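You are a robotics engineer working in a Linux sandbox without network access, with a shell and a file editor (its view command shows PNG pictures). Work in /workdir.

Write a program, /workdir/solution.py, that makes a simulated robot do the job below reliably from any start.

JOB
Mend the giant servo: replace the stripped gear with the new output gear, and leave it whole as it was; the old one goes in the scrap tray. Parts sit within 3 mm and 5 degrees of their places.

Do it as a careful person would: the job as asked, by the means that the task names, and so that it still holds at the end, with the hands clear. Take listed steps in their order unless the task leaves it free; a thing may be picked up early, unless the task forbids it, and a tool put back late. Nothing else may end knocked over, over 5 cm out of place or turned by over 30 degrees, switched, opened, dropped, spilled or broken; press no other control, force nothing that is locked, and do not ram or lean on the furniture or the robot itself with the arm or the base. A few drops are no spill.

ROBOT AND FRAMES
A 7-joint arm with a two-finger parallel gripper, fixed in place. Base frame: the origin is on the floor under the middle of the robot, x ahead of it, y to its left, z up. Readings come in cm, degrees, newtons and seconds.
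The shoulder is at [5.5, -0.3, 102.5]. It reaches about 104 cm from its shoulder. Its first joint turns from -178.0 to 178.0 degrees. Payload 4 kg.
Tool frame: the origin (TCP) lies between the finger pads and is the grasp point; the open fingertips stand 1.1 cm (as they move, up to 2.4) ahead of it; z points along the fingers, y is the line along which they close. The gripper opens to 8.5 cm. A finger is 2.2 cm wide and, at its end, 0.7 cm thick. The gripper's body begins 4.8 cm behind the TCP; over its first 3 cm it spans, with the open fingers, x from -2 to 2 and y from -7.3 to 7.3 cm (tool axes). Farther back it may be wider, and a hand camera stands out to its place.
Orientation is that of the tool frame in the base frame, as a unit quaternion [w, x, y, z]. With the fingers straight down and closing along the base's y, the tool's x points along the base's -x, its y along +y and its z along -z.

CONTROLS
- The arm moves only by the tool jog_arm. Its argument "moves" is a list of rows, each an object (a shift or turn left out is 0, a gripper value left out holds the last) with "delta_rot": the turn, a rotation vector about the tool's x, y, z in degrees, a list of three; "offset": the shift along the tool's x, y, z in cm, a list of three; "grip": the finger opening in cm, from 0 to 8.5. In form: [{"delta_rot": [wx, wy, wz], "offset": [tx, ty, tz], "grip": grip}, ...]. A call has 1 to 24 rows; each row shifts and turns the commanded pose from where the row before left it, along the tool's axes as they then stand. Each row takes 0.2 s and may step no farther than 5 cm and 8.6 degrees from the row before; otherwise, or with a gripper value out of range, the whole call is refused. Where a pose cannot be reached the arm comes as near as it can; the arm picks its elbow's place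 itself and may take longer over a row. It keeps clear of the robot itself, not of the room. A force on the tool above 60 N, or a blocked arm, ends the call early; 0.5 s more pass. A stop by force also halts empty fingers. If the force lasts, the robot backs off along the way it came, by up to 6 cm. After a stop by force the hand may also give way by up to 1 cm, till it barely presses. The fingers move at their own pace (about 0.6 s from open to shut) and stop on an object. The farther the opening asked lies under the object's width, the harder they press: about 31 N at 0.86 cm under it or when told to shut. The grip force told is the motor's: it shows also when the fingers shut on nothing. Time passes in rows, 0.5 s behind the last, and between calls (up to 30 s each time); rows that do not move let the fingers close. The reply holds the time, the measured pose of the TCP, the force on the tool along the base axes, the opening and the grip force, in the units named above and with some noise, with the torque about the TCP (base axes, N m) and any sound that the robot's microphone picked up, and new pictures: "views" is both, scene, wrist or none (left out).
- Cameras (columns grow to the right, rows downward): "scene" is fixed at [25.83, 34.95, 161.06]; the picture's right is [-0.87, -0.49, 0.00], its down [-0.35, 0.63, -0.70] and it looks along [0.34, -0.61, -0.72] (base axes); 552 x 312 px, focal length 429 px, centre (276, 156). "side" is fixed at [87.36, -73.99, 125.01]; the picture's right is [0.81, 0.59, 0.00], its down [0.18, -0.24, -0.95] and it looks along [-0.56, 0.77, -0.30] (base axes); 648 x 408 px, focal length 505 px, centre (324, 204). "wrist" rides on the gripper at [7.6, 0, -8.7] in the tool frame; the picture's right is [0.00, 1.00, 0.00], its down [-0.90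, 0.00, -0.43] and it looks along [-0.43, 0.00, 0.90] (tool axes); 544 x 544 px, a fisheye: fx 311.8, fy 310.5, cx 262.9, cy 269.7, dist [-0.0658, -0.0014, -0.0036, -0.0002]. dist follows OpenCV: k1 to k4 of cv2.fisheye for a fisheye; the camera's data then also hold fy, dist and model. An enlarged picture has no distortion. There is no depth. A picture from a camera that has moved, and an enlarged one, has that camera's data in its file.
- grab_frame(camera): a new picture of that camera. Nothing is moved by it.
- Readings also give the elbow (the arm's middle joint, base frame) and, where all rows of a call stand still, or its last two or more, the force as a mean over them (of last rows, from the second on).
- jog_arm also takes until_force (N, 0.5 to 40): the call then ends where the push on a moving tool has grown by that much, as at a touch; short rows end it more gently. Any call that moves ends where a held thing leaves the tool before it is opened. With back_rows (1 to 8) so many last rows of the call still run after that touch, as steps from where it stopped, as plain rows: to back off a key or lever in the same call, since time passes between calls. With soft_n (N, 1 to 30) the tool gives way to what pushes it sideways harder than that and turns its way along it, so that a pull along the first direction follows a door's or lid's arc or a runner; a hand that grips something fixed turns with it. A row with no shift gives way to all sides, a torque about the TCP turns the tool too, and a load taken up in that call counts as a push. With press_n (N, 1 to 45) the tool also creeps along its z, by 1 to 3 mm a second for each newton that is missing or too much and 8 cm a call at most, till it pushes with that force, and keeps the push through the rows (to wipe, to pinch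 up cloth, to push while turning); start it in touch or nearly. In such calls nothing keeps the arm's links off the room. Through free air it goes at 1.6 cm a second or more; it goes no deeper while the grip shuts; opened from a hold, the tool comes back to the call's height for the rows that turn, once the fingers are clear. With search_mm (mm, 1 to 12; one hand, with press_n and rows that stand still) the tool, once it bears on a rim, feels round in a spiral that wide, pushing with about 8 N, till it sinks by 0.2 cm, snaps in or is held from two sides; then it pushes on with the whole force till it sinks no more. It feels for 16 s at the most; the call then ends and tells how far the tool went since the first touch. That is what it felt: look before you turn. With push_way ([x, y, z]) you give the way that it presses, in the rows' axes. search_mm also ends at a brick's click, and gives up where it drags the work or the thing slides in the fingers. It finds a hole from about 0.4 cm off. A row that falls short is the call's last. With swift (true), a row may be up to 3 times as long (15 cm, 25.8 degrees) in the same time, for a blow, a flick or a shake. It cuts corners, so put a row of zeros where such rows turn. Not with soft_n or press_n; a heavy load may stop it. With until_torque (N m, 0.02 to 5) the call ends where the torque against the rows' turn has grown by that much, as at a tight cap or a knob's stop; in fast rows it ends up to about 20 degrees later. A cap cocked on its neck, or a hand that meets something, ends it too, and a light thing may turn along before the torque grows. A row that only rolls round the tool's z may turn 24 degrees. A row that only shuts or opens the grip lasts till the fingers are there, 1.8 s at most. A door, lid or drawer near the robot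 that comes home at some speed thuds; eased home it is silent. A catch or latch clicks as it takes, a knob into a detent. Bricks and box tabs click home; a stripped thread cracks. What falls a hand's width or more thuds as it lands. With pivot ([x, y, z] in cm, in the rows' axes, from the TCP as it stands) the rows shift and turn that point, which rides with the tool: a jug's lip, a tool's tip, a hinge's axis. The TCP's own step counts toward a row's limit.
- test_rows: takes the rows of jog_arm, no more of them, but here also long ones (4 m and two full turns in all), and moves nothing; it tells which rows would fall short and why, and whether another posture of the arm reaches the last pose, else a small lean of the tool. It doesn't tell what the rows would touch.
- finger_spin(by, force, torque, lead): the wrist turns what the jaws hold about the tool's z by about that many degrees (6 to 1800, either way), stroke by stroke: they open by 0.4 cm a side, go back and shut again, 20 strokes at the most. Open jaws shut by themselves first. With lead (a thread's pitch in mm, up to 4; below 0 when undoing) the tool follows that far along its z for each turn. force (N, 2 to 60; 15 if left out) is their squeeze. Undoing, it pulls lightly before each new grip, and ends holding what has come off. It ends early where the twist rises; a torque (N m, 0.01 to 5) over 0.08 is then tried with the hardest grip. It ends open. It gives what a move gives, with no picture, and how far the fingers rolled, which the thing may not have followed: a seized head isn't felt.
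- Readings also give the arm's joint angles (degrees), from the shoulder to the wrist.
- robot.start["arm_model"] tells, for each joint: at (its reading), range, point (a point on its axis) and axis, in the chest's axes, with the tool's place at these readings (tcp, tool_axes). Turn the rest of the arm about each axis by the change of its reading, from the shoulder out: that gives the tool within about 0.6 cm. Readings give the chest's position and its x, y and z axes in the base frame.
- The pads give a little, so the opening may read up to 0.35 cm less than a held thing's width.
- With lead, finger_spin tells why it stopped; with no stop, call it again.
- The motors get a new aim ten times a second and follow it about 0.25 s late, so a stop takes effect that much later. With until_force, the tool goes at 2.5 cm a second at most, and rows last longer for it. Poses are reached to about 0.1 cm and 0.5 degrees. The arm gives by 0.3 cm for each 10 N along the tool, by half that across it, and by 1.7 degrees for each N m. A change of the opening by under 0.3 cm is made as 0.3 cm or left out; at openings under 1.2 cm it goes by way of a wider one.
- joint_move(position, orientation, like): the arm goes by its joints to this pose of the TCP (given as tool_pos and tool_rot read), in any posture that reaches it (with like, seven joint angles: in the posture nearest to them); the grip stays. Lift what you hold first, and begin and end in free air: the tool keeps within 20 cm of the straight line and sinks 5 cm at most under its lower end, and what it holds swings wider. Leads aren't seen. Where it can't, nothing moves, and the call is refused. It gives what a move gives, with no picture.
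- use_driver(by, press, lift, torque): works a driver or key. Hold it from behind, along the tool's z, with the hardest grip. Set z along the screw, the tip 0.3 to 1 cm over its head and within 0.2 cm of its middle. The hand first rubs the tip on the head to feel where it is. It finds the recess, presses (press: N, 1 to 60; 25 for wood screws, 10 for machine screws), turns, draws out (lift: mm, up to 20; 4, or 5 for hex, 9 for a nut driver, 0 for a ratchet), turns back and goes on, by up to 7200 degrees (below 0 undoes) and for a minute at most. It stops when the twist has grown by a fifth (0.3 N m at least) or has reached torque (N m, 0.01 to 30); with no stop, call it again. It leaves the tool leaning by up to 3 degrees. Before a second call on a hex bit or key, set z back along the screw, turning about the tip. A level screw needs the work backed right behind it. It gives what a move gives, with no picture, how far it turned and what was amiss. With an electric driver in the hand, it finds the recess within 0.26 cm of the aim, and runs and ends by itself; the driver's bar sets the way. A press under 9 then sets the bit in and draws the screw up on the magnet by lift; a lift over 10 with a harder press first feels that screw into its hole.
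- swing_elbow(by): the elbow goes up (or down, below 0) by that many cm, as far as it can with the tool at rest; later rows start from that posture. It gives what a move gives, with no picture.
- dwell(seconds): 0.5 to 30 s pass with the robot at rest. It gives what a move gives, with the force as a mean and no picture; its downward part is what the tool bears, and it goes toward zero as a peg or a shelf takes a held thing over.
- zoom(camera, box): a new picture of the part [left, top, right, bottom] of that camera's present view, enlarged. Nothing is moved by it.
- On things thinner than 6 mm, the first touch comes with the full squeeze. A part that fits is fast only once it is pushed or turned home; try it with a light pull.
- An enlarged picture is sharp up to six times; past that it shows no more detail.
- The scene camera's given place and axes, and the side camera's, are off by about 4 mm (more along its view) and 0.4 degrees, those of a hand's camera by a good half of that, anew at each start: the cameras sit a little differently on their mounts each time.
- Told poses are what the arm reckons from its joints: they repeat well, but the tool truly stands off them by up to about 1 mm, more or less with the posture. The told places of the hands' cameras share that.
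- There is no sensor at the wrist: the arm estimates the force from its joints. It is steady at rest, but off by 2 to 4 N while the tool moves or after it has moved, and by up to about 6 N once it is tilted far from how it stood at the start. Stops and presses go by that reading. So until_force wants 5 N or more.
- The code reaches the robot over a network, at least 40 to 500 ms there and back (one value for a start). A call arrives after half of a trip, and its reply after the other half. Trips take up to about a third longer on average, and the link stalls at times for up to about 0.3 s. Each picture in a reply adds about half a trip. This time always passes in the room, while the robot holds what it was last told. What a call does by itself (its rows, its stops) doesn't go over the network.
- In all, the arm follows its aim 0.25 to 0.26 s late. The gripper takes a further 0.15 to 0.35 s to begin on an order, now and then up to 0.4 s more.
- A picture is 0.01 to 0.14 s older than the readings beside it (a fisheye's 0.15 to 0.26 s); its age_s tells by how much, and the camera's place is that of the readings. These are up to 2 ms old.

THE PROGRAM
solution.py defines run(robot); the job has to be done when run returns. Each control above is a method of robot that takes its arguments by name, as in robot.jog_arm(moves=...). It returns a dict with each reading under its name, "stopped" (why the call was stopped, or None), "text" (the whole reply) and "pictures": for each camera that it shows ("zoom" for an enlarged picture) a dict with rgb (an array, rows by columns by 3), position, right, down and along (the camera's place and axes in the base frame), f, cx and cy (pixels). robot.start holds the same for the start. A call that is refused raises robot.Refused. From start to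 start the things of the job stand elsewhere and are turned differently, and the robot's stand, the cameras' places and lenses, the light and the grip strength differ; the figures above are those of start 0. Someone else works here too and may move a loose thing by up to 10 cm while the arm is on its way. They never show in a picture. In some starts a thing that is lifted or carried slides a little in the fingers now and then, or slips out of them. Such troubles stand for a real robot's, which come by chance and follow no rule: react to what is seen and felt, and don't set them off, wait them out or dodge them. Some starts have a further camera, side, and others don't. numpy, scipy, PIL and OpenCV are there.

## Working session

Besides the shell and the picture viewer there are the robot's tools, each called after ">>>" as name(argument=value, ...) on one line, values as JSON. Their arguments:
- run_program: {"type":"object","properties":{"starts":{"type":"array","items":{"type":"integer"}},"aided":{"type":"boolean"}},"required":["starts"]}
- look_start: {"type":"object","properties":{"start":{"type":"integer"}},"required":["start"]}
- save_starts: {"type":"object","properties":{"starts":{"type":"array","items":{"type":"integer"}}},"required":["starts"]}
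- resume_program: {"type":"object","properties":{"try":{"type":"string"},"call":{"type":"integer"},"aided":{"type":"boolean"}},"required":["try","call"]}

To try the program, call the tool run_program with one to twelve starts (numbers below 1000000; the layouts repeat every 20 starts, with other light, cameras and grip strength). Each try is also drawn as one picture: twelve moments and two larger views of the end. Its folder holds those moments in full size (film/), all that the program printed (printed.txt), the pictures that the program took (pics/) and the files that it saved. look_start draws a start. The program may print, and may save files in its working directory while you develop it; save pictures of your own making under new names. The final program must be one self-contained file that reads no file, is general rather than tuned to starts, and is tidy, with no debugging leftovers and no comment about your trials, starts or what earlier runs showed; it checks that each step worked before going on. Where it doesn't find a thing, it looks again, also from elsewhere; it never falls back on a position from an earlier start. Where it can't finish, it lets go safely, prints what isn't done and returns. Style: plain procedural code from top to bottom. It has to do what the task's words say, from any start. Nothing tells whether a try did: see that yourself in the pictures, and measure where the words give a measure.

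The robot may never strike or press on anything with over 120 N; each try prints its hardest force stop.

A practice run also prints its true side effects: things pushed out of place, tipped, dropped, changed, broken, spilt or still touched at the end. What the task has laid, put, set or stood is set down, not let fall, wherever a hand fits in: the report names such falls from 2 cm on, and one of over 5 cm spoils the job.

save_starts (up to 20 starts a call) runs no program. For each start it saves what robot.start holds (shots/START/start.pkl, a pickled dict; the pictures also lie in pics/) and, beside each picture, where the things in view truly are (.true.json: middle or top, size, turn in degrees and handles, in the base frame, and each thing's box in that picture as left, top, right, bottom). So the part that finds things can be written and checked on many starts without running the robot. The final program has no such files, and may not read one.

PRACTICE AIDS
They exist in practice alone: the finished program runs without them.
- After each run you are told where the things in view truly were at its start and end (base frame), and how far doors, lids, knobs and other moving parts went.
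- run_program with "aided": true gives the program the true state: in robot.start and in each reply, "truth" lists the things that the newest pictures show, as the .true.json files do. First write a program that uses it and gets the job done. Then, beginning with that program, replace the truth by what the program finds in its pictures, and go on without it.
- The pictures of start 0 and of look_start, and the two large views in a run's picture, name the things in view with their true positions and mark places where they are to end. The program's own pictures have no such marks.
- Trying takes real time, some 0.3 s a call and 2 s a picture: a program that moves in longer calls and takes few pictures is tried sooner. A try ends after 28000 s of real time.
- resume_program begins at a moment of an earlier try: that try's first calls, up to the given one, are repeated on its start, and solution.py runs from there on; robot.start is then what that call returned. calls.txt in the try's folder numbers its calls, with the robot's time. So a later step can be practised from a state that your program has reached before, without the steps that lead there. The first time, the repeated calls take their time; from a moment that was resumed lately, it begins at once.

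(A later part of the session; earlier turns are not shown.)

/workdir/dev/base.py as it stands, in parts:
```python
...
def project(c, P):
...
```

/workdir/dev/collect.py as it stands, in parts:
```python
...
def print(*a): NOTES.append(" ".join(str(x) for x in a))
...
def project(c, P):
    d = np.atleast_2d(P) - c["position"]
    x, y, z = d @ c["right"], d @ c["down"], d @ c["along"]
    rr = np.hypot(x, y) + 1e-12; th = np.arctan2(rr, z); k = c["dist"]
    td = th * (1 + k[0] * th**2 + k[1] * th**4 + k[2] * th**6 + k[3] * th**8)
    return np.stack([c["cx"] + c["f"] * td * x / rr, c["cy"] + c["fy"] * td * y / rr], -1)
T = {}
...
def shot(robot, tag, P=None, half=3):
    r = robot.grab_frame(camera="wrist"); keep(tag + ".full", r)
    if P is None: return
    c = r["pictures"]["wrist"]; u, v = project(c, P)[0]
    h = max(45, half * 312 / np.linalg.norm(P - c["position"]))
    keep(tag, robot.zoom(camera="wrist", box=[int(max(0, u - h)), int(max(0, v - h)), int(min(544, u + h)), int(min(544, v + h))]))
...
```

```bash
cd /workdir; for d in runs/008_*; do echo "== $d"; grep -vE "inhand|heard: pop|^place|!ease|!touch|!ins|^!press[0-9]+.*\[\]$" $d/notes.txt | cut -c1-150; done
```

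```text
== runs/008_start14
!over [62.38, -1.14, 117.29] [-0.7, 1.5, 2.5] 8.52 5.0  ['out of reach, approached as far as the arm can: row 22 (row 22: joint 6 at its end (1 is at 
[-0.9, 41.9, 2.1, 20.7, -1.7, 116.8, 13.3]
   at [64.0, -4.1, 93.0] -22.0 1
   at [64.0, -2.5, 92.7] -90.0 0
!press26 [63.98, -2.5, 96.42] [-6.6, 2.2, 25.5] 1.36 144.1  ['heard: snap']
   at [64.0, -4.1, 95.4] -90.0 1
== runs/008_start16
!over [62.72, -3.26, 117.18] [-0.5, -0.5, 4.0] 8.51 4.7  ['out of reach, approached as far as the arm can: row 20 (row 20: joint 6 at its end (1 is at
[-2.5, 43.1, 4.7, 18.5, -3.6, 117.8, 35.5]
goto [73.01, -1.13, 101.89] [0.0, 1.5, 2.7] 3.58 81.6  ['out of reach, approached as far as the arm can: row 6 (row 6: joint 4 at its end (1 is at the
goto [73.88, 2.39, 100.49] [0.2, 1.3, 1.4] 3.58 86.3  ['out of reach, approached as far as the arm can: row 2 (row 2: joint 4 at its end (1 is at the 
goto [73.95, 2.94, 100.5] [0.4, 2.3, 1.0] 3.58 87.7  ['out of reach, approached as far as the arm can: row 1 (row 1: joint 4 at its end (1 is at the s
goto [76.16, 9.43, 93.75] [-1.0, 1.4, 1.7] 1.41 95.6  ['out of reach, approached as far as the arm can: row 2 (row 2: joint 4 at its end (1 is at the 
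   at [69.0, -9.1, 93.0] -86.0 0
== runs/008_start18
!over [62.22, -5.53, 117.8] [-1.3, 0.6, -1.4] 8.51 5.6  ['out of reach, approached as far as the arm can: row 22 (row 22: joint 6 at its end (1 is at 
[-4.5, 42.2, 7.3, 18.9, -5.8, 117.8, 18.7]
   at [64.0, -9.1, 93.0] -131.0 0
   at [64.0, -7.5, 92.7] -90.0 0
!press26 [64.02, -7.54, 96.41] [-5.3, 1.0, 26.3] 1.41 169.5  ['heard: snap']
   at [64.0, -9.1, 95.3] -90.0 0
== runs/008_start19
!over [53.99, -2.51, 117.95] [-1.6, -0.9, -1.3] 8.51 5.4  []
[14.4, 26.4, 35.8, 50.6, -15.7, 106.9, 13.7]
goto [56.93, 14.06, 90.55] [-0.3, -0.1, -2.7] 0.0 88.7 stopped in row 3: the held thing left the tool; the commanded pose is now the measured one []
LOST
== runs/008_start2
!over [54.01, 2.52, 117.82] [-0.6, 0.8, 2.0] 8.53 5.5  []
[10.7, 25.0, 15.4, 50.4, -6.6, 105.4, 1.4]
   at [54.0, 0.9, 93.0] -44.0 0
   at [54.0, 2.5, 92.7] -90.0 0
!press26 [54.05, 2.51, 96.45] [-3.5, -0.1, 26.5] 1.4 170.3  ['heard: snap']
== runs/008_start3
!over [54.04, -12.55, 117.91] [0.3, 0.4, 0.3] 8.51 5.5  []
[144.9, -30.9, 138.2, 46.6, 21.1, 108.3, 4.4]
   at [54.0, -14.1, 93.0] -112.0 0
   at [54.0, -12.5, 92.7] -90.0 0
!press22 [53.97, -12.46, 96.46] [-2.7, 1.3, 20.7] 1.29 167.9  ['heard: snap']
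   at [54.0, -14.1, 94.9] -90.0 3
!press18 [53.98, -14.08, 97.77] [-3.6, 0.3, 18.2] 0.0 210.4  ['heard: snap']
END {'output gear': ([54.0, -14.1, 93.0], -112.0, 0), 'gear cover': ([54.0, -12.5, 92.5], -90.0, 0), 'output arm': ([54.0, -14.1, 94.7], -90.0, 0), 's
== runs/008_start7
!over [43.01, -41.01, 118.2] [0.3, -0.1, -0.5] 8.53 2.6  ['out of reach, approached as far as the arm can: row 8 (row 8: joint 6 at its end (1 is at t
[-48.1, 40.4, 0.4, 21.8, -0.4, 117.5, -97.9]
goto [56.84, -43.6, 102.0] [0.6, -1.5, -0.5] 1.4 30.0  ['out of reach, approached as far as the arm can: row 3 (row 3: joint 4 at its end (1 is at the
goto [57.84, -43.94, 100.28] [0.0, 0.1, 0.2] 1.4 35.5  ['out of reach, approached as far as the arm can: row 2 (row 2: joint 4 at its end (1 is at the
goto [60.39, -44.98, 95.98] [-1.1, 0.0, -0.2] 3.17 47.0  ['out of reach, approached as far as the arm can: row 1 (row 1: joint 4 at its end (1 is at t
goto [60.21, -44.87, 96.92] [2.0, 0.4, -2.6] 3.17 48.5  ['out of reach, approached as far as the arm can: row 1 (row 1: joint 4 at its end (1 is at th
goto [55.48, -47.36, 101.81] [-1.0, -3.0, -1.8] 3.38 64.2  ['out of reach, approached as far as the arm can: row 2 (row 2: joint 4 at its end (1 is at
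goto [55.62, -47.58, 101.54] [-1.0, -2.8, -2.0] 3.38 65.7  ['out of reach, approached as far as the arm can: row 1 (row 1: joint 4 at its end (1 is at
goto [57.16, -49.32, 98.66] [-0.2, 0.3, -0.2] 5.47 76.8  ['out of reach, approached as far as the arm can: row 1 (row 1: joint 4 at its end (1 is at t
== runs/008_start9
!over [60.44, -9.98, 118.22] [-2.1, 0.5, 1.1] 8.53 5.3  ['out of reach, approached as far as the arm can: row 21 (row 21: joint 6 at its end (1 is at 
[164.6, -40.7, 167.8, 21.9, 9.1, 117.5, 34.1]
   at [64.0, -14.1, 93.0] -86.0 0
   at [64.0, -12.5, 92.7] -90.0 0
!press26 [64.07, -12.46, 96.4] [-4.7, 1.0, 26.5] 1.4 155.7  ['heard: snap']
   at [64.0, -14.1, 94.9] -90.0 0
!press18 [64.03, -14.07, 97.74] [-3.1, 0.4, 18.3] 0.0 194.2  ['heard: snap']
END {'output gear': ([64.0, -14.1, 93.0], -86.0, 0), 'gear cover': ([64.0, -12.5, 92.5], -90.0, 0), 'output arm': ([64.0, -14.1, 94.7], -89.0, 0), 'sp
```

```bash
cd /workdir; cat > dev/logs.py <<'EOF'
import pickle, glob, numpy as np, cv2
def load(d):
    out={}
    for tag,r in pickle.load(open(d+'/log.pkl','rb')): out[tag]=r
    return out
def pic(r): 
    p=r['pictures']; return p.get('zoom') or p['wrist']
def sheet(items,out,cols,size):
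    ims=[]
    for lab,im in items:
        h,w=im.shape[:2]; s=size/max(h,w)
        im=cv2.resize(np.ascontiguousarray(im[:,:,::-1]),(int(w*s),int(h*s)),interpolation=cv2.INTER_AREA if s<1 else cv2.INTER_CUBIC)
        c=np.zeros((size,size,3),np.uint8); c[:im.shape[0],:im.shape[1]]=im
        cv2.putText(c,lab,(3,14),0,0.45,(0,255,255),1); ims.append(c)
    while len(ims)%cols: ims.append(np.zeros_like(ims[0]))
    cv2.imwrite(out,np.vstack([np.hstack(ims[i:i+cols]) for i in range(0,len(ims),cols)]))
EOF
python3 - <<'EOF'
import sys; sys.path.insert(0,'dev')
from logs import *
it=[]
for d in ('008_start14','008_start19','008_start18','008_start3'):
    L=load('runs/'+d)
    for t in ('overview.full','servo1','new.high','new.over','cover2.over','arm2.over'):
        if t not in L: t={'new.over':'new.hover','cover2.over':'cover.gripped','arm2.over':'arm.gripped'}[t]
        it.append((d[4:]+' '+t,pic(L[t])['rgb']))
sheet(it,'dev/s.png',6,310)
EOF
df -h /workdir | tail -1
```

```text
/dev/vda        252G  2.4G   79G   3% /
```

View /workdir/dev/s.png

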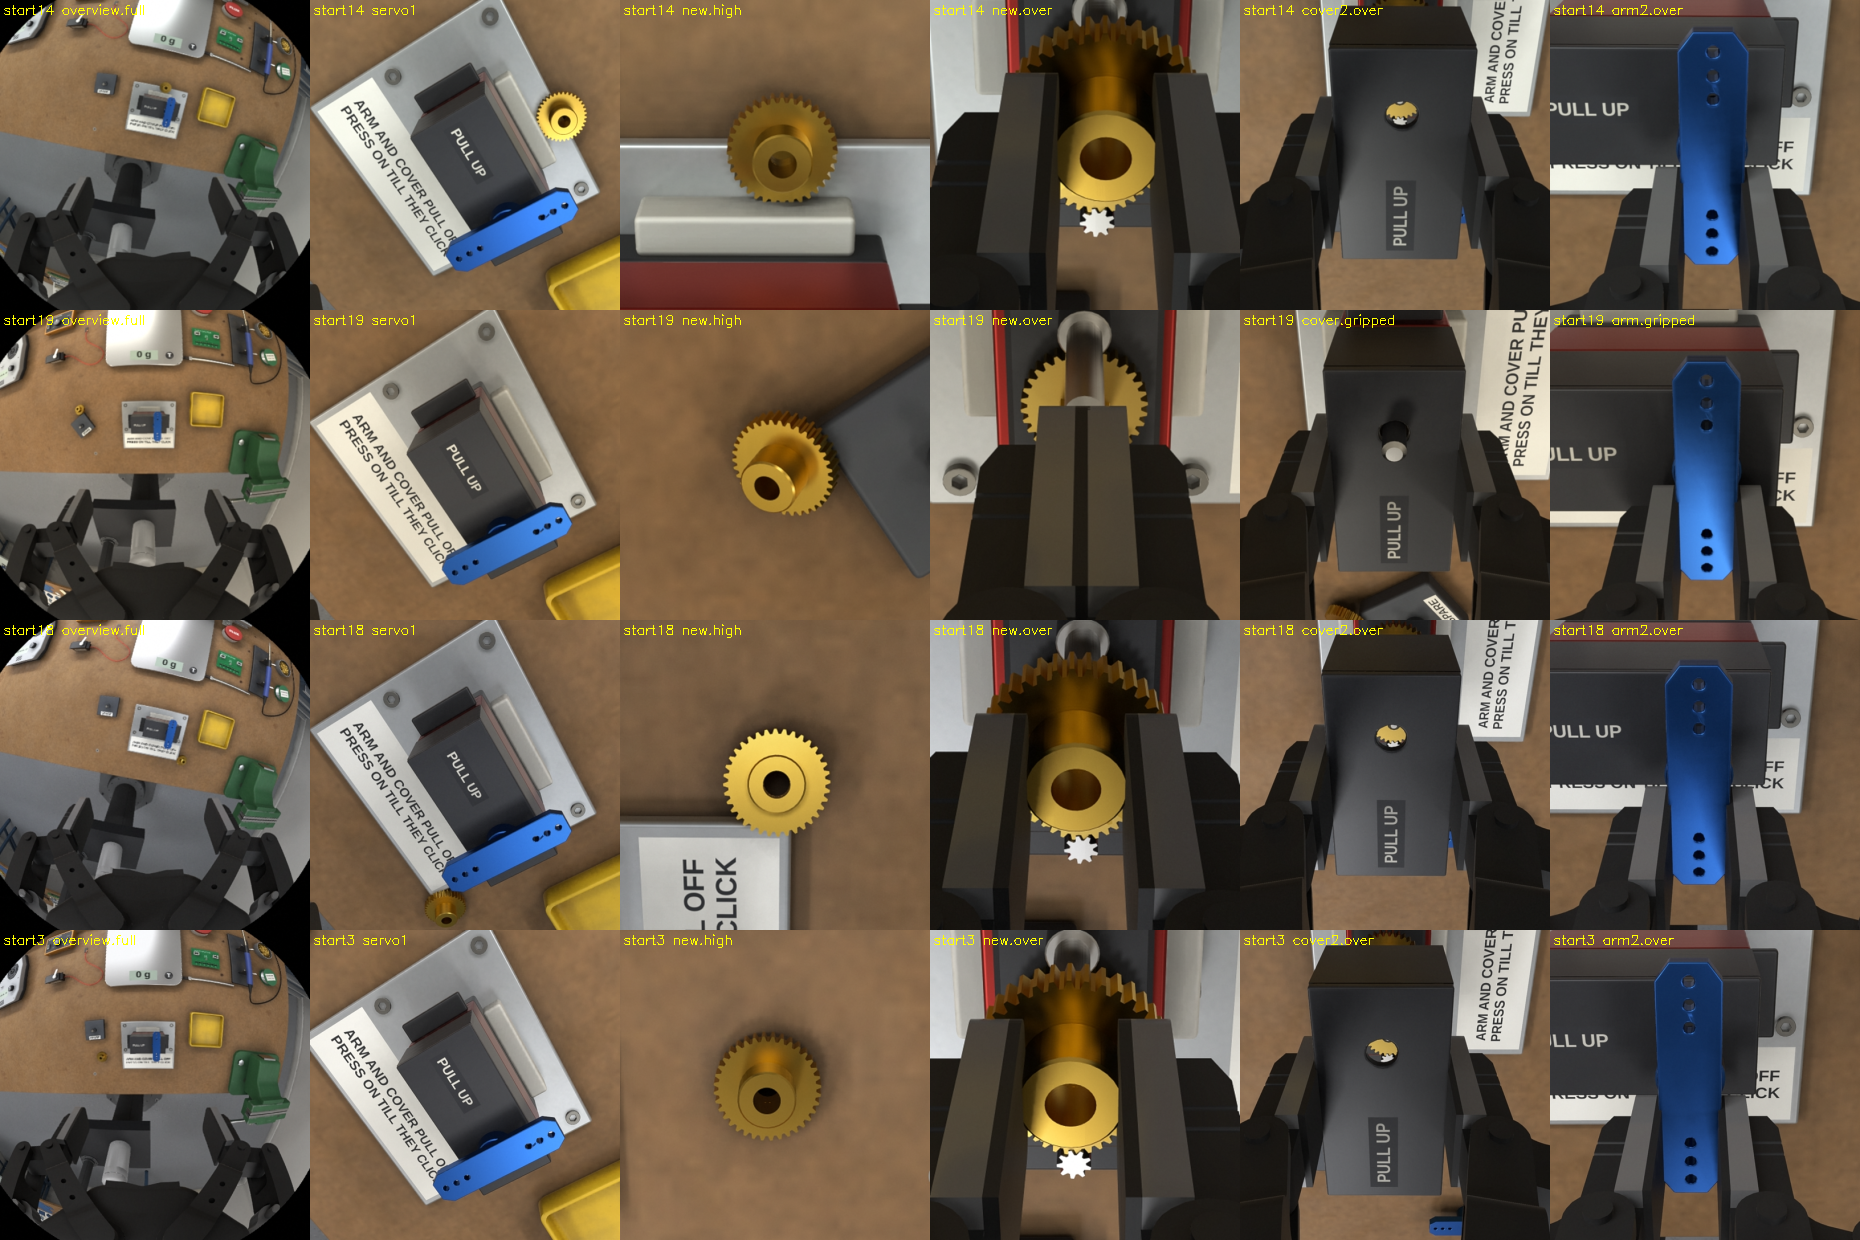

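```bash
cd /workdir; cat > dev/geo0.py <<'EOF'
import sys,json; sys.path.insert(0,'dev')
from logs import *
from base import project
def ld(f):
    c={k:(np.array(v) if isinstance(v,list) else v) for k,v in json.load(open(f+'.json')).items()}
    c['rgb']=cv2.imread(f+'.png')[:,:,::-1]; return c
def rect(c,o,yaw,z,xr,yr,s,step=1):
    a=np.radians(yaw); ex=np.array([np.cos(a),np.sin(a),0]); ey=np.array([-np.sin(a),np.cos(a),0])
    X,Y=np.meshgrid(np.arange(xr[0],xr[1],1/s),np.arange(yr[1],yr[0],-1/s))
    P=np.array([o[0],o[1],z])+X[...,None]*ex+Y[...,None]*ey
    uv=project(c,P.reshape(-1,3)).reshape(*X.shape,2).astype(np.float32)
    im=cv2.remap(np.ascontiguousarray(c['rgb']),uv[...,0],uv[...,1],cv2.INTER_CUBIC)
    for x in np.arange(np.ceil(xr[0]),xr[1],step):
        for y in np.arange(np.ceil(yr[0]),yr[1],step):
            u,v=int(round((x-xr[0])*s)),int(round((yr[1]-y)*s))
            cv2.drawMarker(im,(u,v),(255,0,255) if (x or y) else (0,255,0),cv2.MARKER_CROSS,6 if (x%1 or y%1)==0 else 3)
    return im
if __name__=='__main__':
    it=[('plate z.6',rect(ld('runs/003_start0/pics/075_wrist'),(64,-2.5),-90,86.6,(-6,6),(-8,4),60)),
        ('plate z.6',rect(ld('runs/002_start0/pics/003_zoom'),(64,-2.5),-90,86.6,(-6,6),(-8,4),60)),
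        ('arm',rect(ld('runs/002_start0/pics/013_zoom'),(64,-4.1),0,95.35,(-3,3),(-3,3),120,.5)),
        ('gear top',rect(ld('runs/002_start0/pics/018_zoom'),(55.1,-5.6),0,86.5,(-1.5,1.5),(-1.5,1.5),240,.5)),
        ('cover',rect(ld('runs/003_start0/pics/040_zoom'),(64,-2.5),-90,94.05,(-4,4),(-4,4),90,.5)),
        ('body',rect(ld('runs/003_start0/pics/076_zoom'),(64,-2.5),-90,91.0,(-4.5,4.5),(-4.5,4.5),80,.5))]
    sheet(it,'dev/s.png',3,620)
EOF
python3 dev/geo0.py
```

```text
(no output)
```

View /workdir/dev/s.png

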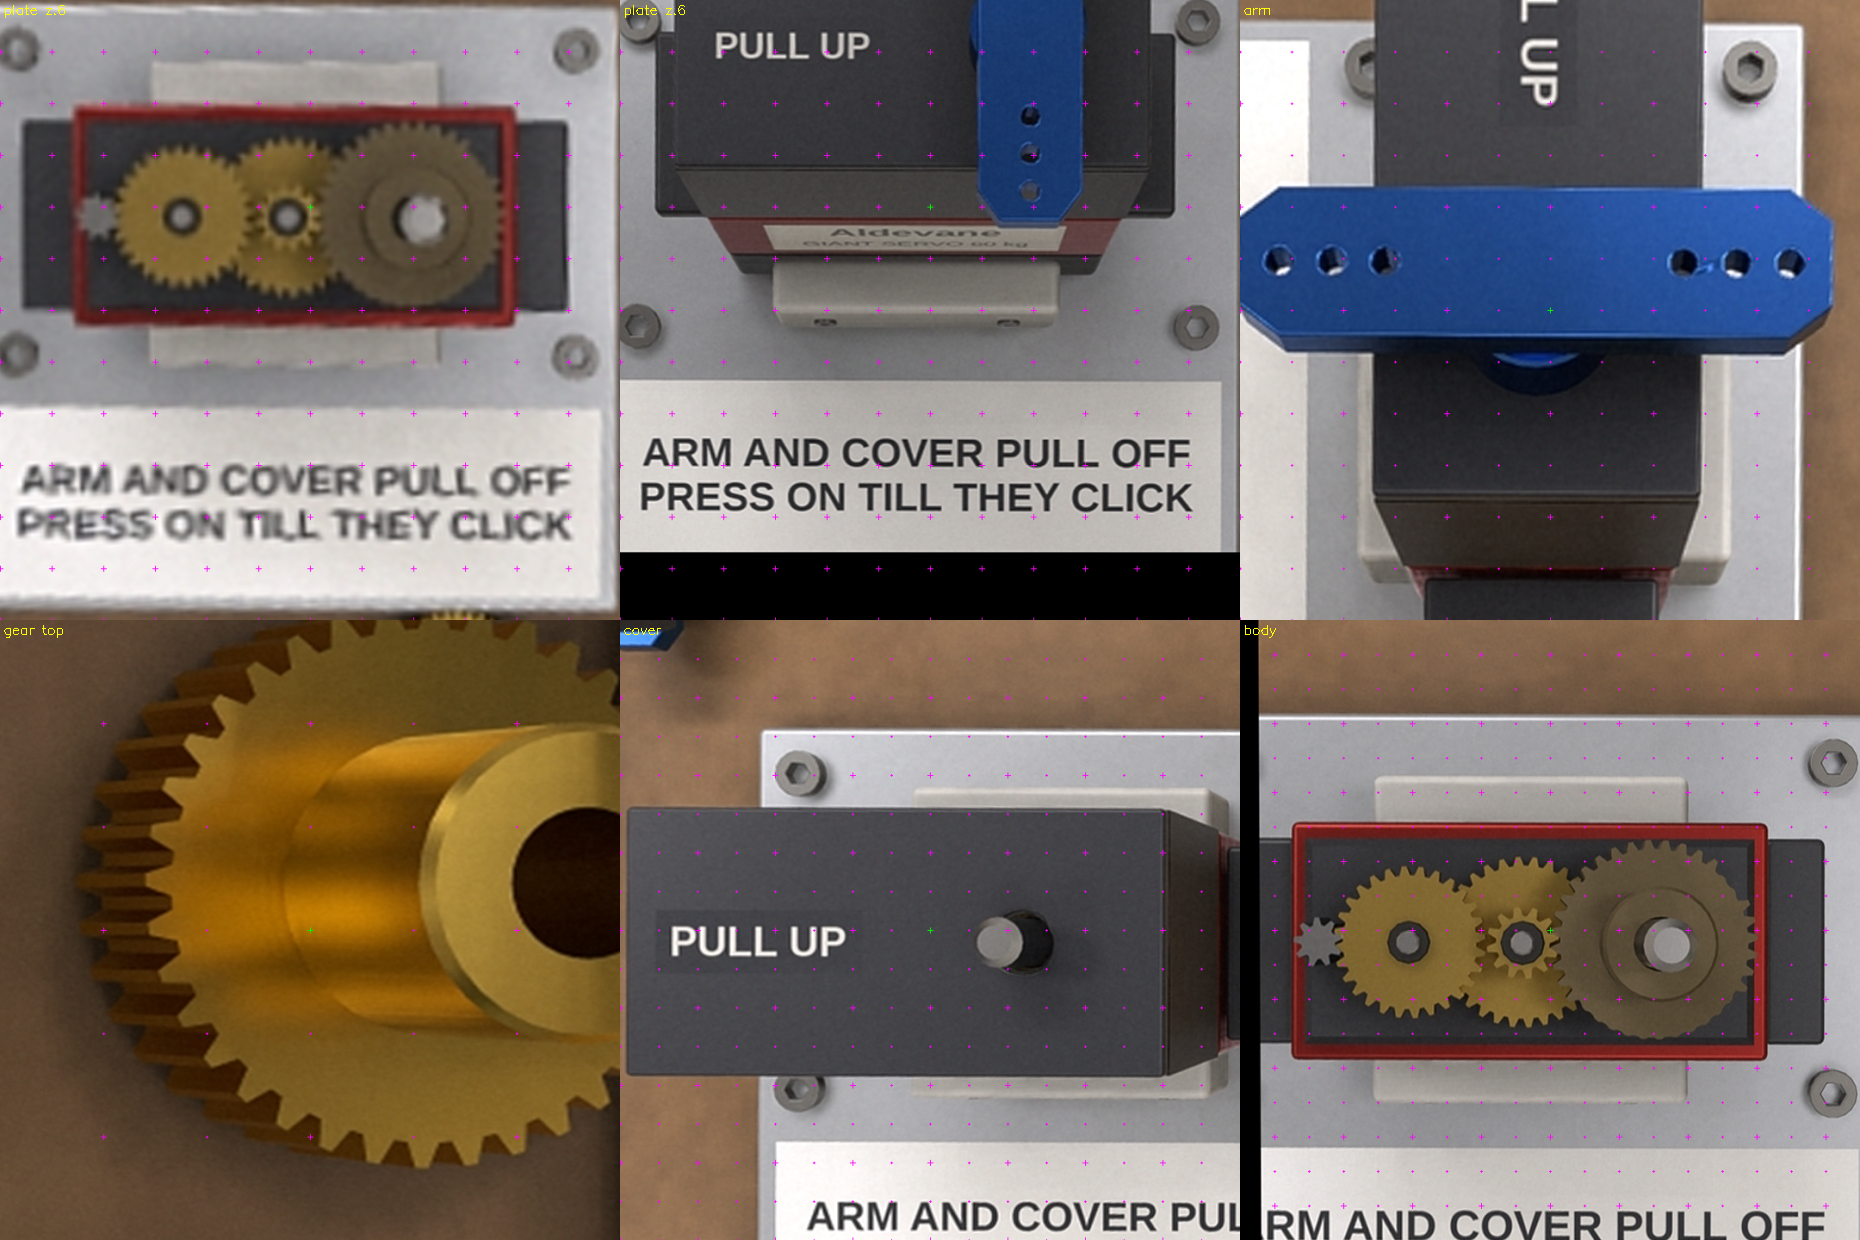

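```bash
cd /workdir; mkdir -p src; cat > src/10_geometry.py <<'EOF'
# ---------------------------------------------------------------- geometry

def pose(p=(0, 0, 0), R=np.eye(3)):
    X = np.eye(4)
    X[:3, :3], X[:3, 3] = R, p
    return X


def turn(axis, degrees):
    """Rotation about "x", "y", "z" or a unit vector."""
    if isinstance(axis, str):
        axis = np.eye(3)["xyz".index(axis)]
    return cv2.Rodrigues(np.radians(degrees) * np.asarray(axis, float))[0]


def twist(v):
    """Pose from a shift in cm and a rotation vector in degrees."""
    return pose(v[:3], cv2.Rodrigues(np.radians(v[3:6]))[0])


def rotvec(R):
    return Rotation.from_matrix(R).as_rotvec(degrees=True)


def apply(X, P):
    return np.asarray(P, float) @ X[:3, :3].T + X[:3, 3]


def unit(v):
    return v / (norm(v, axis=-1, keepdims=True) + 1e-12)


def wrap(degrees):
    return (degrees + 180) % 360 - 180


def heading(v):
    return np.degrees(np.arctan2(v[1], v[0]))


def between(a, b):
    return np.degrees(np.arccos(np.clip(unit(a) @ unit(b), -1, 1)))


def ramp(x, low, high):
    return np.clip((x - low) / (high - low), 0, 1)


def box(x, y, z):
    """A solid is a row per face (outward normal, offset) and a list of corners."""
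    faces = [[-1, 0, 0, -x[0]], [1, 0, 0, x[1]], [0, -1, 0, -y[0]], [0, 1, 0, y[1]], [0, 0, -1, -z[0]], [0, 0, 1, z[1]]]
    return np.array(faces, float), np.array([[a, b, c] for a in x for b in y for c in z], float)


def cylinder(x, y, radius, z):
    a = np.arange(16) * np.pi / 8
    faces = [[c, s, 0, c * x + s * y + radius * 0.985] for c, s in zip(np.cos(a), np.sin(a))]
    corners = [[x + radius * c, y + radius * s, h] for c, s in zip(np.cos(a), np.sin(a)) for h in z]
    return np.array(faces + [[0, 0, -1, -z[0]], [0, 0, 1, z[1]]]), np.array(corners)


def placed(solids, X):
    out = []
    for faces, corners in solids:
        normals = faces[:, :3] @ X[:3, :3].T
        out.append((np.c_[normals, faces[:, 3] + normals @ X[:3, 3]], apply(X, corners)))
    return out


def in_sight(P, eye, solids):
    """Which of the points no solid hides from the eye."""
    seen = np.ones(len(P), bool)
    for faces, _ in solids:
        rate = (eye - P) @ faces[:, :3].T
        room = faces[:, 3] - 0.03 - P @ faces[:, :3].T
        t = room / np.where(np.abs(rate) < 1e-9, 1e-9, rate)
        enter = np.where(rate <= -1e-9, t, 0).max(1)
        leave = np.where(rate > -1e-9, t, 1).min(1)
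        seen &= enter >= leave
    return seen


def line(a, b, step):
    """Edge samples: a row per point (place, direction)."""
    a, b = np.array(a, float), np.array(b, float)
    n = max(1, int(round(norm(b - a) / step)))
    return np.c_[a + np.outer((np.arange(n) + 0.5) / n, b - a), np.tile(unit(b - a), (n, 1))]


def outline(corners, z, step):
    return np.vstack([line([*a, z], [*b, z], step) for a, b in zip(corners, np.roll(corners, -1, 0))])


def oblong(x, y, z, step):
    return outline([[x[0], y[0]], [x[1], y[0]], [x[1], y[1]], [x[0], y[1]]], z, step)


def ring(x, y, radius, z, n):
    a = np.arange(n) * 2 * np.pi / n
    return np.c_[x + radius * np.cos(a), y + radius * np.sin(a), np.full(n, z), -np.sin(a), np.cos(a), np.zeros(n)]


def patch(x, y, z, n=(5, 3, 1)):
    """A grid of points in a block."""
    axes = [np.linspace(np.min(r), np.max(r), k) if np.ndim(r) else [r] for r, k in zip((x, y, z), n)]
    return np.stack(np.meshgrid(*axes), -1).reshape(-1, 3).astype(float)
EOF
cat > src/30_fit.py <<'EOF'
# ---------------------------------------------------------------- pictures and edge fitting

def told_camera(pic):
    return pose(pic["position"], np.c_[pic["right"], pic["down"], pic["along"]])


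def project(pic, Q):
    """Pixels of points given in the camera's frame."""
    x, y, z = Q[..., 0], Q[..., 1], Q[..., 2]
    if pic.get("model") == "fisheye":
        r = np.hypot(x, y) + 1e-9
        a = np.arctan2(r, z)
        s = a * np.polyval([*pic["dist"][::-1], 1], a * a) / r
    else:
        s = 1 / np.maximum(z, 0.01)
    return np.stack([pic["cx"] + pic["f"] * s * x, pic["cy"] + pic.get("fy", pic["f"]) * s * y], -1) - 0.5


def in_frame(pic, uv, margin=2):
    h, w = pic["rgb"].shape[:2]
    inside = (uv[..., 0] > margin) & (uv[..., 0] < w - 1 - margin) & (uv[..., 1] > margin) & (uv[..., 1] < h - 1 - margin)
    if pic.get("model") == "fisheye":
        inside &= np.hypot(uv[..., 0] - pic["cx"], uv[..., 1] - pic["cy"]) < 0.93 * pic["f"]
    return inside


def sample(image, uv):
    uv = uv.astype(np.float32)
    return cv2.remap(image, uv[..., 0], uv[..., 1], cv2.INTER_LINEAR, borderMode=cv2.BORDER_CONSTANT)


def slopes(pic, blur=1.0):
    """Brightness slopes of the three colours along the columns and the rows."""
    if ("slopes", blur) not in pic:
        level = cv2.GaussianBlur(np.log(pic["rgb"].astype(np.float32) + 25), (0, 0), blur)
        pic["slopes", blur] = [cv2.Sobel(level, cv2.CV_32F, *d) * blur / 8 for d in ((1, 0), (0, 1))]
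    return pic["slopes", blur]


def edges_in_view(pic, shape, M):
    """Pixels and normals of the shape's edge samples, M being its pose in the camera's frame."""
    E = shape["edges"]
    Q = apply(M, E[:, :3])
    uv = project(pic, Q)
    along = project(pic, Q + 0.01 * E[:, 3:] @ M[:3, :3].T) - uv
    scale = pic["f"] / norm(Q, axis=1)
    seen = in_frame(pic, uv) & (norm(along, axis=1) > 0.002 * scale)
    seen &= in_sight(E[:, :3], inv(M)[:3, 3], shape["solids"]) & in_sight(Q, np.zeros(3), pic["blockers"])
    return seen, uv[seen], unit(along[seen]) @ [[0, 1], [-1, 0]], np.median(scale)


def match_edges(pic, shape, M, reach):
    """For each visible edge sample: the nearest clear edge in the picture, within reach (cm)."""
    seen, uv, normal, scale = edges_in_view(pic, shape, M)
    if not seen.any():
        return seen, uv, normal, np.zeros(0), np.zeros(0), scale
    width = max(2.0, reach * scale)
    steps = np.linspace(-width, width, 2 * int(min(width * 1.5, 25)) + 1)
    gx, gy = (sample(g, uv[:, None] + steps[:, None] * normal[:, None]) for g in slopes(pic))
    nx, ny = normal[:, 0, None, None], normal[:, 1, None, None]
    across = norm(gx * nx + gy * ny, axis=2)
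    clear = np.maximum(across - norm(gx * ny - gy * nx, axis=2) - 0.008, 0)
    strength = (clear / (clear + 0.04))[:, 1:-1]
    left, mid, right = across[:, :-2], across[:, 1:-1], across[:, 2:]
    merit = strength * ((mid >= left) & (mid > right)) * np.exp(-(steps[1:-1] / width) ** 2 * 1.5)
    i, k = np.arange(len(uv)), merit.argmax(1)
    shift = 0.5 * (right - left)[i, k] / np.maximum((2 * mid - left - right)[i, k], 1e-6)
    offset = steps[1:-1][k] + np.clip(shift, -0.5, 0.5) * (steps[1] - steps[0])
    return seen, uv + offset[:, None] * normal, normal, offset, strength[i, k] * (merit[i, k] > 0), scale


def fit_edges(pics, shape, place, spread, reaches):
    """Fit the numbers x so that the shape, at place(x) in each camera's frame, lies on the pictures' edges.

    spread tells how far each number may stray from 0. Returns x and the share of edges that were found."""
    x, spread = np.zeros(len(spread)), np.array(spread, float)
    for reach in reaches:
        found = [match_edges(pic, shape, M, reach) for pic, M in zip(pics, place(x))]

        def misses(x):
            return np.concatenate([((project(pic, apply(M, shape["edges"][f[0], :3])) - f[1]) * f[2]).sum(1)
                                   for pic, M, f in zip(pics, place(x), found)])
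        strength = np.concatenate([f[4] for f in found])
        if len(strength) < 12:
            return x, 0.0
        slack = np.concatenate([np.full(len(f[4]), max(0.6, 0.25 * reach * f[5])) for f in found])
        miss = misses(x)
        J = np.stack([(misses(x + 0.01 * e) - miss) / 0.01 for e in np.eye(len(x))], 1)
        step = np.zeros(len(x))
        for _ in range(4):
            w = strength / (slack ** 2 + (miss + J @ step) ** 2) / 4
            step = -np.linalg.solve(J.T @ (J * w[:, None]) + np.diag(spread ** -2), J.T @ (w * miss) + x / spread ** 2)
        x = x + step
    found = [match_edges(pic, shape, M, 0.03) for pic, M in zip(pics, place(x))]
    hits = [ramp(f[4], 0.05, 0.35) * (np.abs(f[3]) < max(1.0, 0.015 * f[5])) for f in found]
    return x, float(np.concatenate(hits).sum() / max(sum(len(h) for h in hits), 0.15 * len(shape["edges"])))
EOF
cat > dev/core.py <<'EOF'
import glob, sys
HEAD='''import cv2
import numpy as np
from numpy.linalg import inv, norm
from scipy.spatial.transform import Rotation
'''
exec(HEAD)
for _f in sorted(glob.glob('/workdir/src/[1-9]*.py')): exec(compile(open(_f).read(),_f,'exec'))
from logs import load, pic as getpic, sheet
def overlay(pic, shape, M, col=(255,0,255), im=None):
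    im = pic['rgb'].copy() if im is None else im
    seen, uv, n, sc = edges_in_view(pic, shape, M)
    for p in uv: cv2.circle(im, (int(round(p[0]*8)), int(round(p[1]*8))), 9, col, -1, cv2.LINE_AA, 3)
    return im
def truth(r, name):
    for a in r['truth']:
        if a['name']==name and 'centre' in a: return a
EOF
cat > dev/dims.py <<'EOF'
import sys; sys.path.insert(0,'dev')
from core import *
import pickle
def fixline(a,b,n):
    a,b=np.array(a,float),np.array(b,float); return line(a,b,norm(b-a)/n)
def fixob(x,y,z,nx,ny):
    return np.vstack([fixline([x[0],y[0],z],[x[1],y[0],z],nx),fixline([x[0],y[1],z],[x[1],y[1],z],nx),fixline([x[0],y[0],z],[x[0],y[1],z],ny),fixline([x[1],y[0],z],[x[1],y[1],z],ny)])
D=dict(px=6.05,py1=3.7,py0=-7.7,pz=0.55,lx=5.75,ly1=-3.9,ly0=-7.45,lz=0.6,sx=5.3,sy=2.9,sr=0.43,sz=0.8,kx=2.5,ky=2.6,kz=2.2,ex=4.25,ey=1.5,ez=4.1,rz=2.2,cx=3.4,cy=1.7,cz=8.05,bz=5.0,
       ax=2.8,ay=0.72,ac=0.35,acy=0.35,az=9.35,h1=1.45,h2=1.95,h3=2.45,hr=0.14)
def servo(d):
    g=lambda k:d[k]
    E=[fixob((-d['px'],d['px']),(d['py0'],d['py1']),d['pz'],30,30),fixob((-d['lx'],d['lx']),(d['ly0'],d['ly1']),d['lz'],30,10)]
    E+=[ring(a*d['sx'],b*d['sy'],d['sr'],d['sz'],14) for a in(-1,1) for b in(-1,1)]
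    E+=[fixob((-d['kx'],d['kx']),(-d['ky'],d['ky']),d['kz'],12,16),fixob((-d['ex'],d['ex']),(-d['ey'],d['ey']),d['ez'],24,8),fixob((-3.4,3.4),(-1.7,1.7),d['rz'],12,8)]
    E+=[fixob((-d['cx'],d['cx']),(-d['cy'],d['cy']),d['cz'],24,12),fixob((-3.4,3.4),(-1.7,1.7),d['bz'],16,8)]
    c=[(d['ay'],d['ax']-d['ac']),(d['ay']-d['acy'],d['ax'])]; c=c+[(-x,y) for x,y in c[::-1]]; c=c+[(-x,-y) for x,y in c]
    E+=[fixline([1.6+a[0],a[1],d['az']],[1.6+b[0],b[1],d['az']],n) for a,b,n in zip(c,c[1:]+c[:1],[3,4,3,18]*2)]
    E+=[ring(1.6,s*d[h],d['hr'],d['az'],6) for s in(-1,1) for h in('h1','h2','h3')]
    S=[box((-3.4,3.4),(-1.7,1.7),(0.6,8.05)),box((-d['kx'],d['kx']),(-d['ky'],d['ky']),(0.6,d['kz'])),box((-d['ex'],d['ex']),(-d['ey'],d['ey']),(d['ez']-.35,d['ez'])),box((0.9,2.3),(-2.75,2.75),(8.95,9.33)),cylinder(1.6,0,.8,(8,9))]
    return dict(edges=np.vstack(E),solids=S)
if __name__=='__main__':
    runs=[]
    for d in sorted(glob.glob('runs/007_*')+glob.glob('runs/008_*')):
        L=load(d); t=truth(L['start'],'gear cover')
        pics=[dict(getpic(L[k]),blockers=[]) for k in ('servo0','servo1','servo2','arm.high')]
        X=pose([*t['centre'][:2],86],turn('z',t['yaw']))
        sh=servo(D)
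        place=lambda x:[inv(told_camera(p)@twist(x[:6]))@X@twist(np.r_[x[6:8],0,0,0,x[8]]) for p in pics]
        x,q=fit_edges(pics,sh,place,[.4]*3+[.3]*3+[.1,.1,.2],[.7,.7,.5,.4,.3,.2,.15,.1,.1,.06])
        print(d,np.round(x,2),round(q,2)); runs.append([pics,place(x)]); del L
    keys=[k for k in D if k not in('cz','cx','lz')]
    for it in range(6):
        H=np.eye(len(keys))/0.3**2; gr=np.zeros(len(keys)); sh=servo(D); dsh=[servo({**D,k:D[k]+.01})['edges'] for k in keys]; qs=[]
        for pics,Ms in runs:
            for i,p in enumerate(pics):
                M=Ms[i]; x,q=fit_edges([p],sh,lambda x:[M@twist(x)],[.1]*3+[.1]*3,[.1,.06]); M=Ms[i]=M@twist(x); qs.append(q)
                seen,tg,n,off,st,sc=match_edges(p,sh,M,[.25,.2,.12,.08,.06,.05][it])
                f=lambda E,M:((project(p,apply(M,E[seen,:3]))-tg)*n).sum(1)
                r=f(sh['edges'],M); J=np.stack([(f(E,M)-r)/.01 for E in dsh],1); K=np.stack([(f(sh['edges'],M@twist(.01*e))-r)/.01 for e in np.eye(6)],1)
                w=st/((3 if it<2 else 1)**2+r**2); A=K.T@(K*w[:,None])+np.eye(6)/.03**2; B=J.T@(K*w[:,None])
                H+=J.T@(J*w[:,None])-B@inv(A)@B.T; gr+=J.T@(w*r)-B@inv(A)@(K.T@(w*r))
        for k,s in zip(keys,-np.linalg.solve(H,gr)): D[k]+=s
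        print(np.mean(qs))
    print({k:round(float(v),3) for k,v in D.items()})
    sheet([('',overlay(p,servo(D),M)) for p,M in list(zip(*runs[3]))[:3]],'dev/s.png',3,600)
EOF
time python3 dev/dims.py
```

```text
runs/007_start1 [-0.15 -0.17  0.17 -0.45  0.34  0.27  0.04  0.05  0.03] 0.47
runs/007_start4 [-0.16 -0.33  0.53 -0.59  0.26  0.09 -0.01  0.01 -0.17] 0.42
runs/008_start14 [-0.06 -0.18  0.06 -0.93 -0.26 -0.5   0.07 -0.01  0.18] 0.48
runs/008_start16 [ 0.35 -0.42  0.02 -0.52 -0.3  -0.36  0.02 -0.02  0.05] 0.47
runs/008_start18 [-0.07 -0.18 -0.33 -0.59  0.47  0.03  0.03  0.04 -0.05] 0.43
runs/008_start19 [ 0.27 -0.27 -0.1  -0.62 -0.54 -0.25  0.03  0.01  0.09] 0.37
runs/008_start2 [ 0.35 -0.12  0.39 -0.72 -0.33 -0.31 -0.06  0.05 -0.01] 0.51
runs/008_start3 [ 0.43 -0.08 -0.02 -0.48 -0.45 -0.16 -0.06 -0.04  0.05] 0.5
runs/008_start7 [-0.25 -0.58  0.18 -0.8   0.23  0.12  0.02  0.03 -0.1 ] 0.45
runs/008_start9 [-0.08 -0.12  0.   -0.85 -0.57 -0.1   0.08 -0.03 -0.01] 0.46
0.5006100019071715
0.6372975915852971
0.655735736765224
0.7022851864670369
0.745659226113704
0.7646412082466743
{'px': 6.147, 'py1': 3.864, 'py0': -7.689, 'pz': 0.591, 'lx': 5.803, 'ly1': -3.826, 'ly0': -7.474, 'lz': 0.6, 'sx': 5.335, 'sy': 2.958, 'sr': 0.426, 'sz': 0.541, 'kx': 2.575, 'ky': 2.62, 'kz': 2.169, 'ex': 4.302, 'ey': 1.495, 'ez': 4.46, 'rz': 2.165, 'cx': 3.4, 'cy': 1.697, 'cz': 8.05, 'bz': 5.027, 'ax': 2.817, 'ay': 0.698, 'ac': 0.405, 'acy': 0.301, 'az': 9.367, 'h1': 1.41, 'h2': 1.913, 'h3': 2.416, 'hr': 0.123}
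real	0m10.042s
user	0m8.717s
sys	0m1.071s
```

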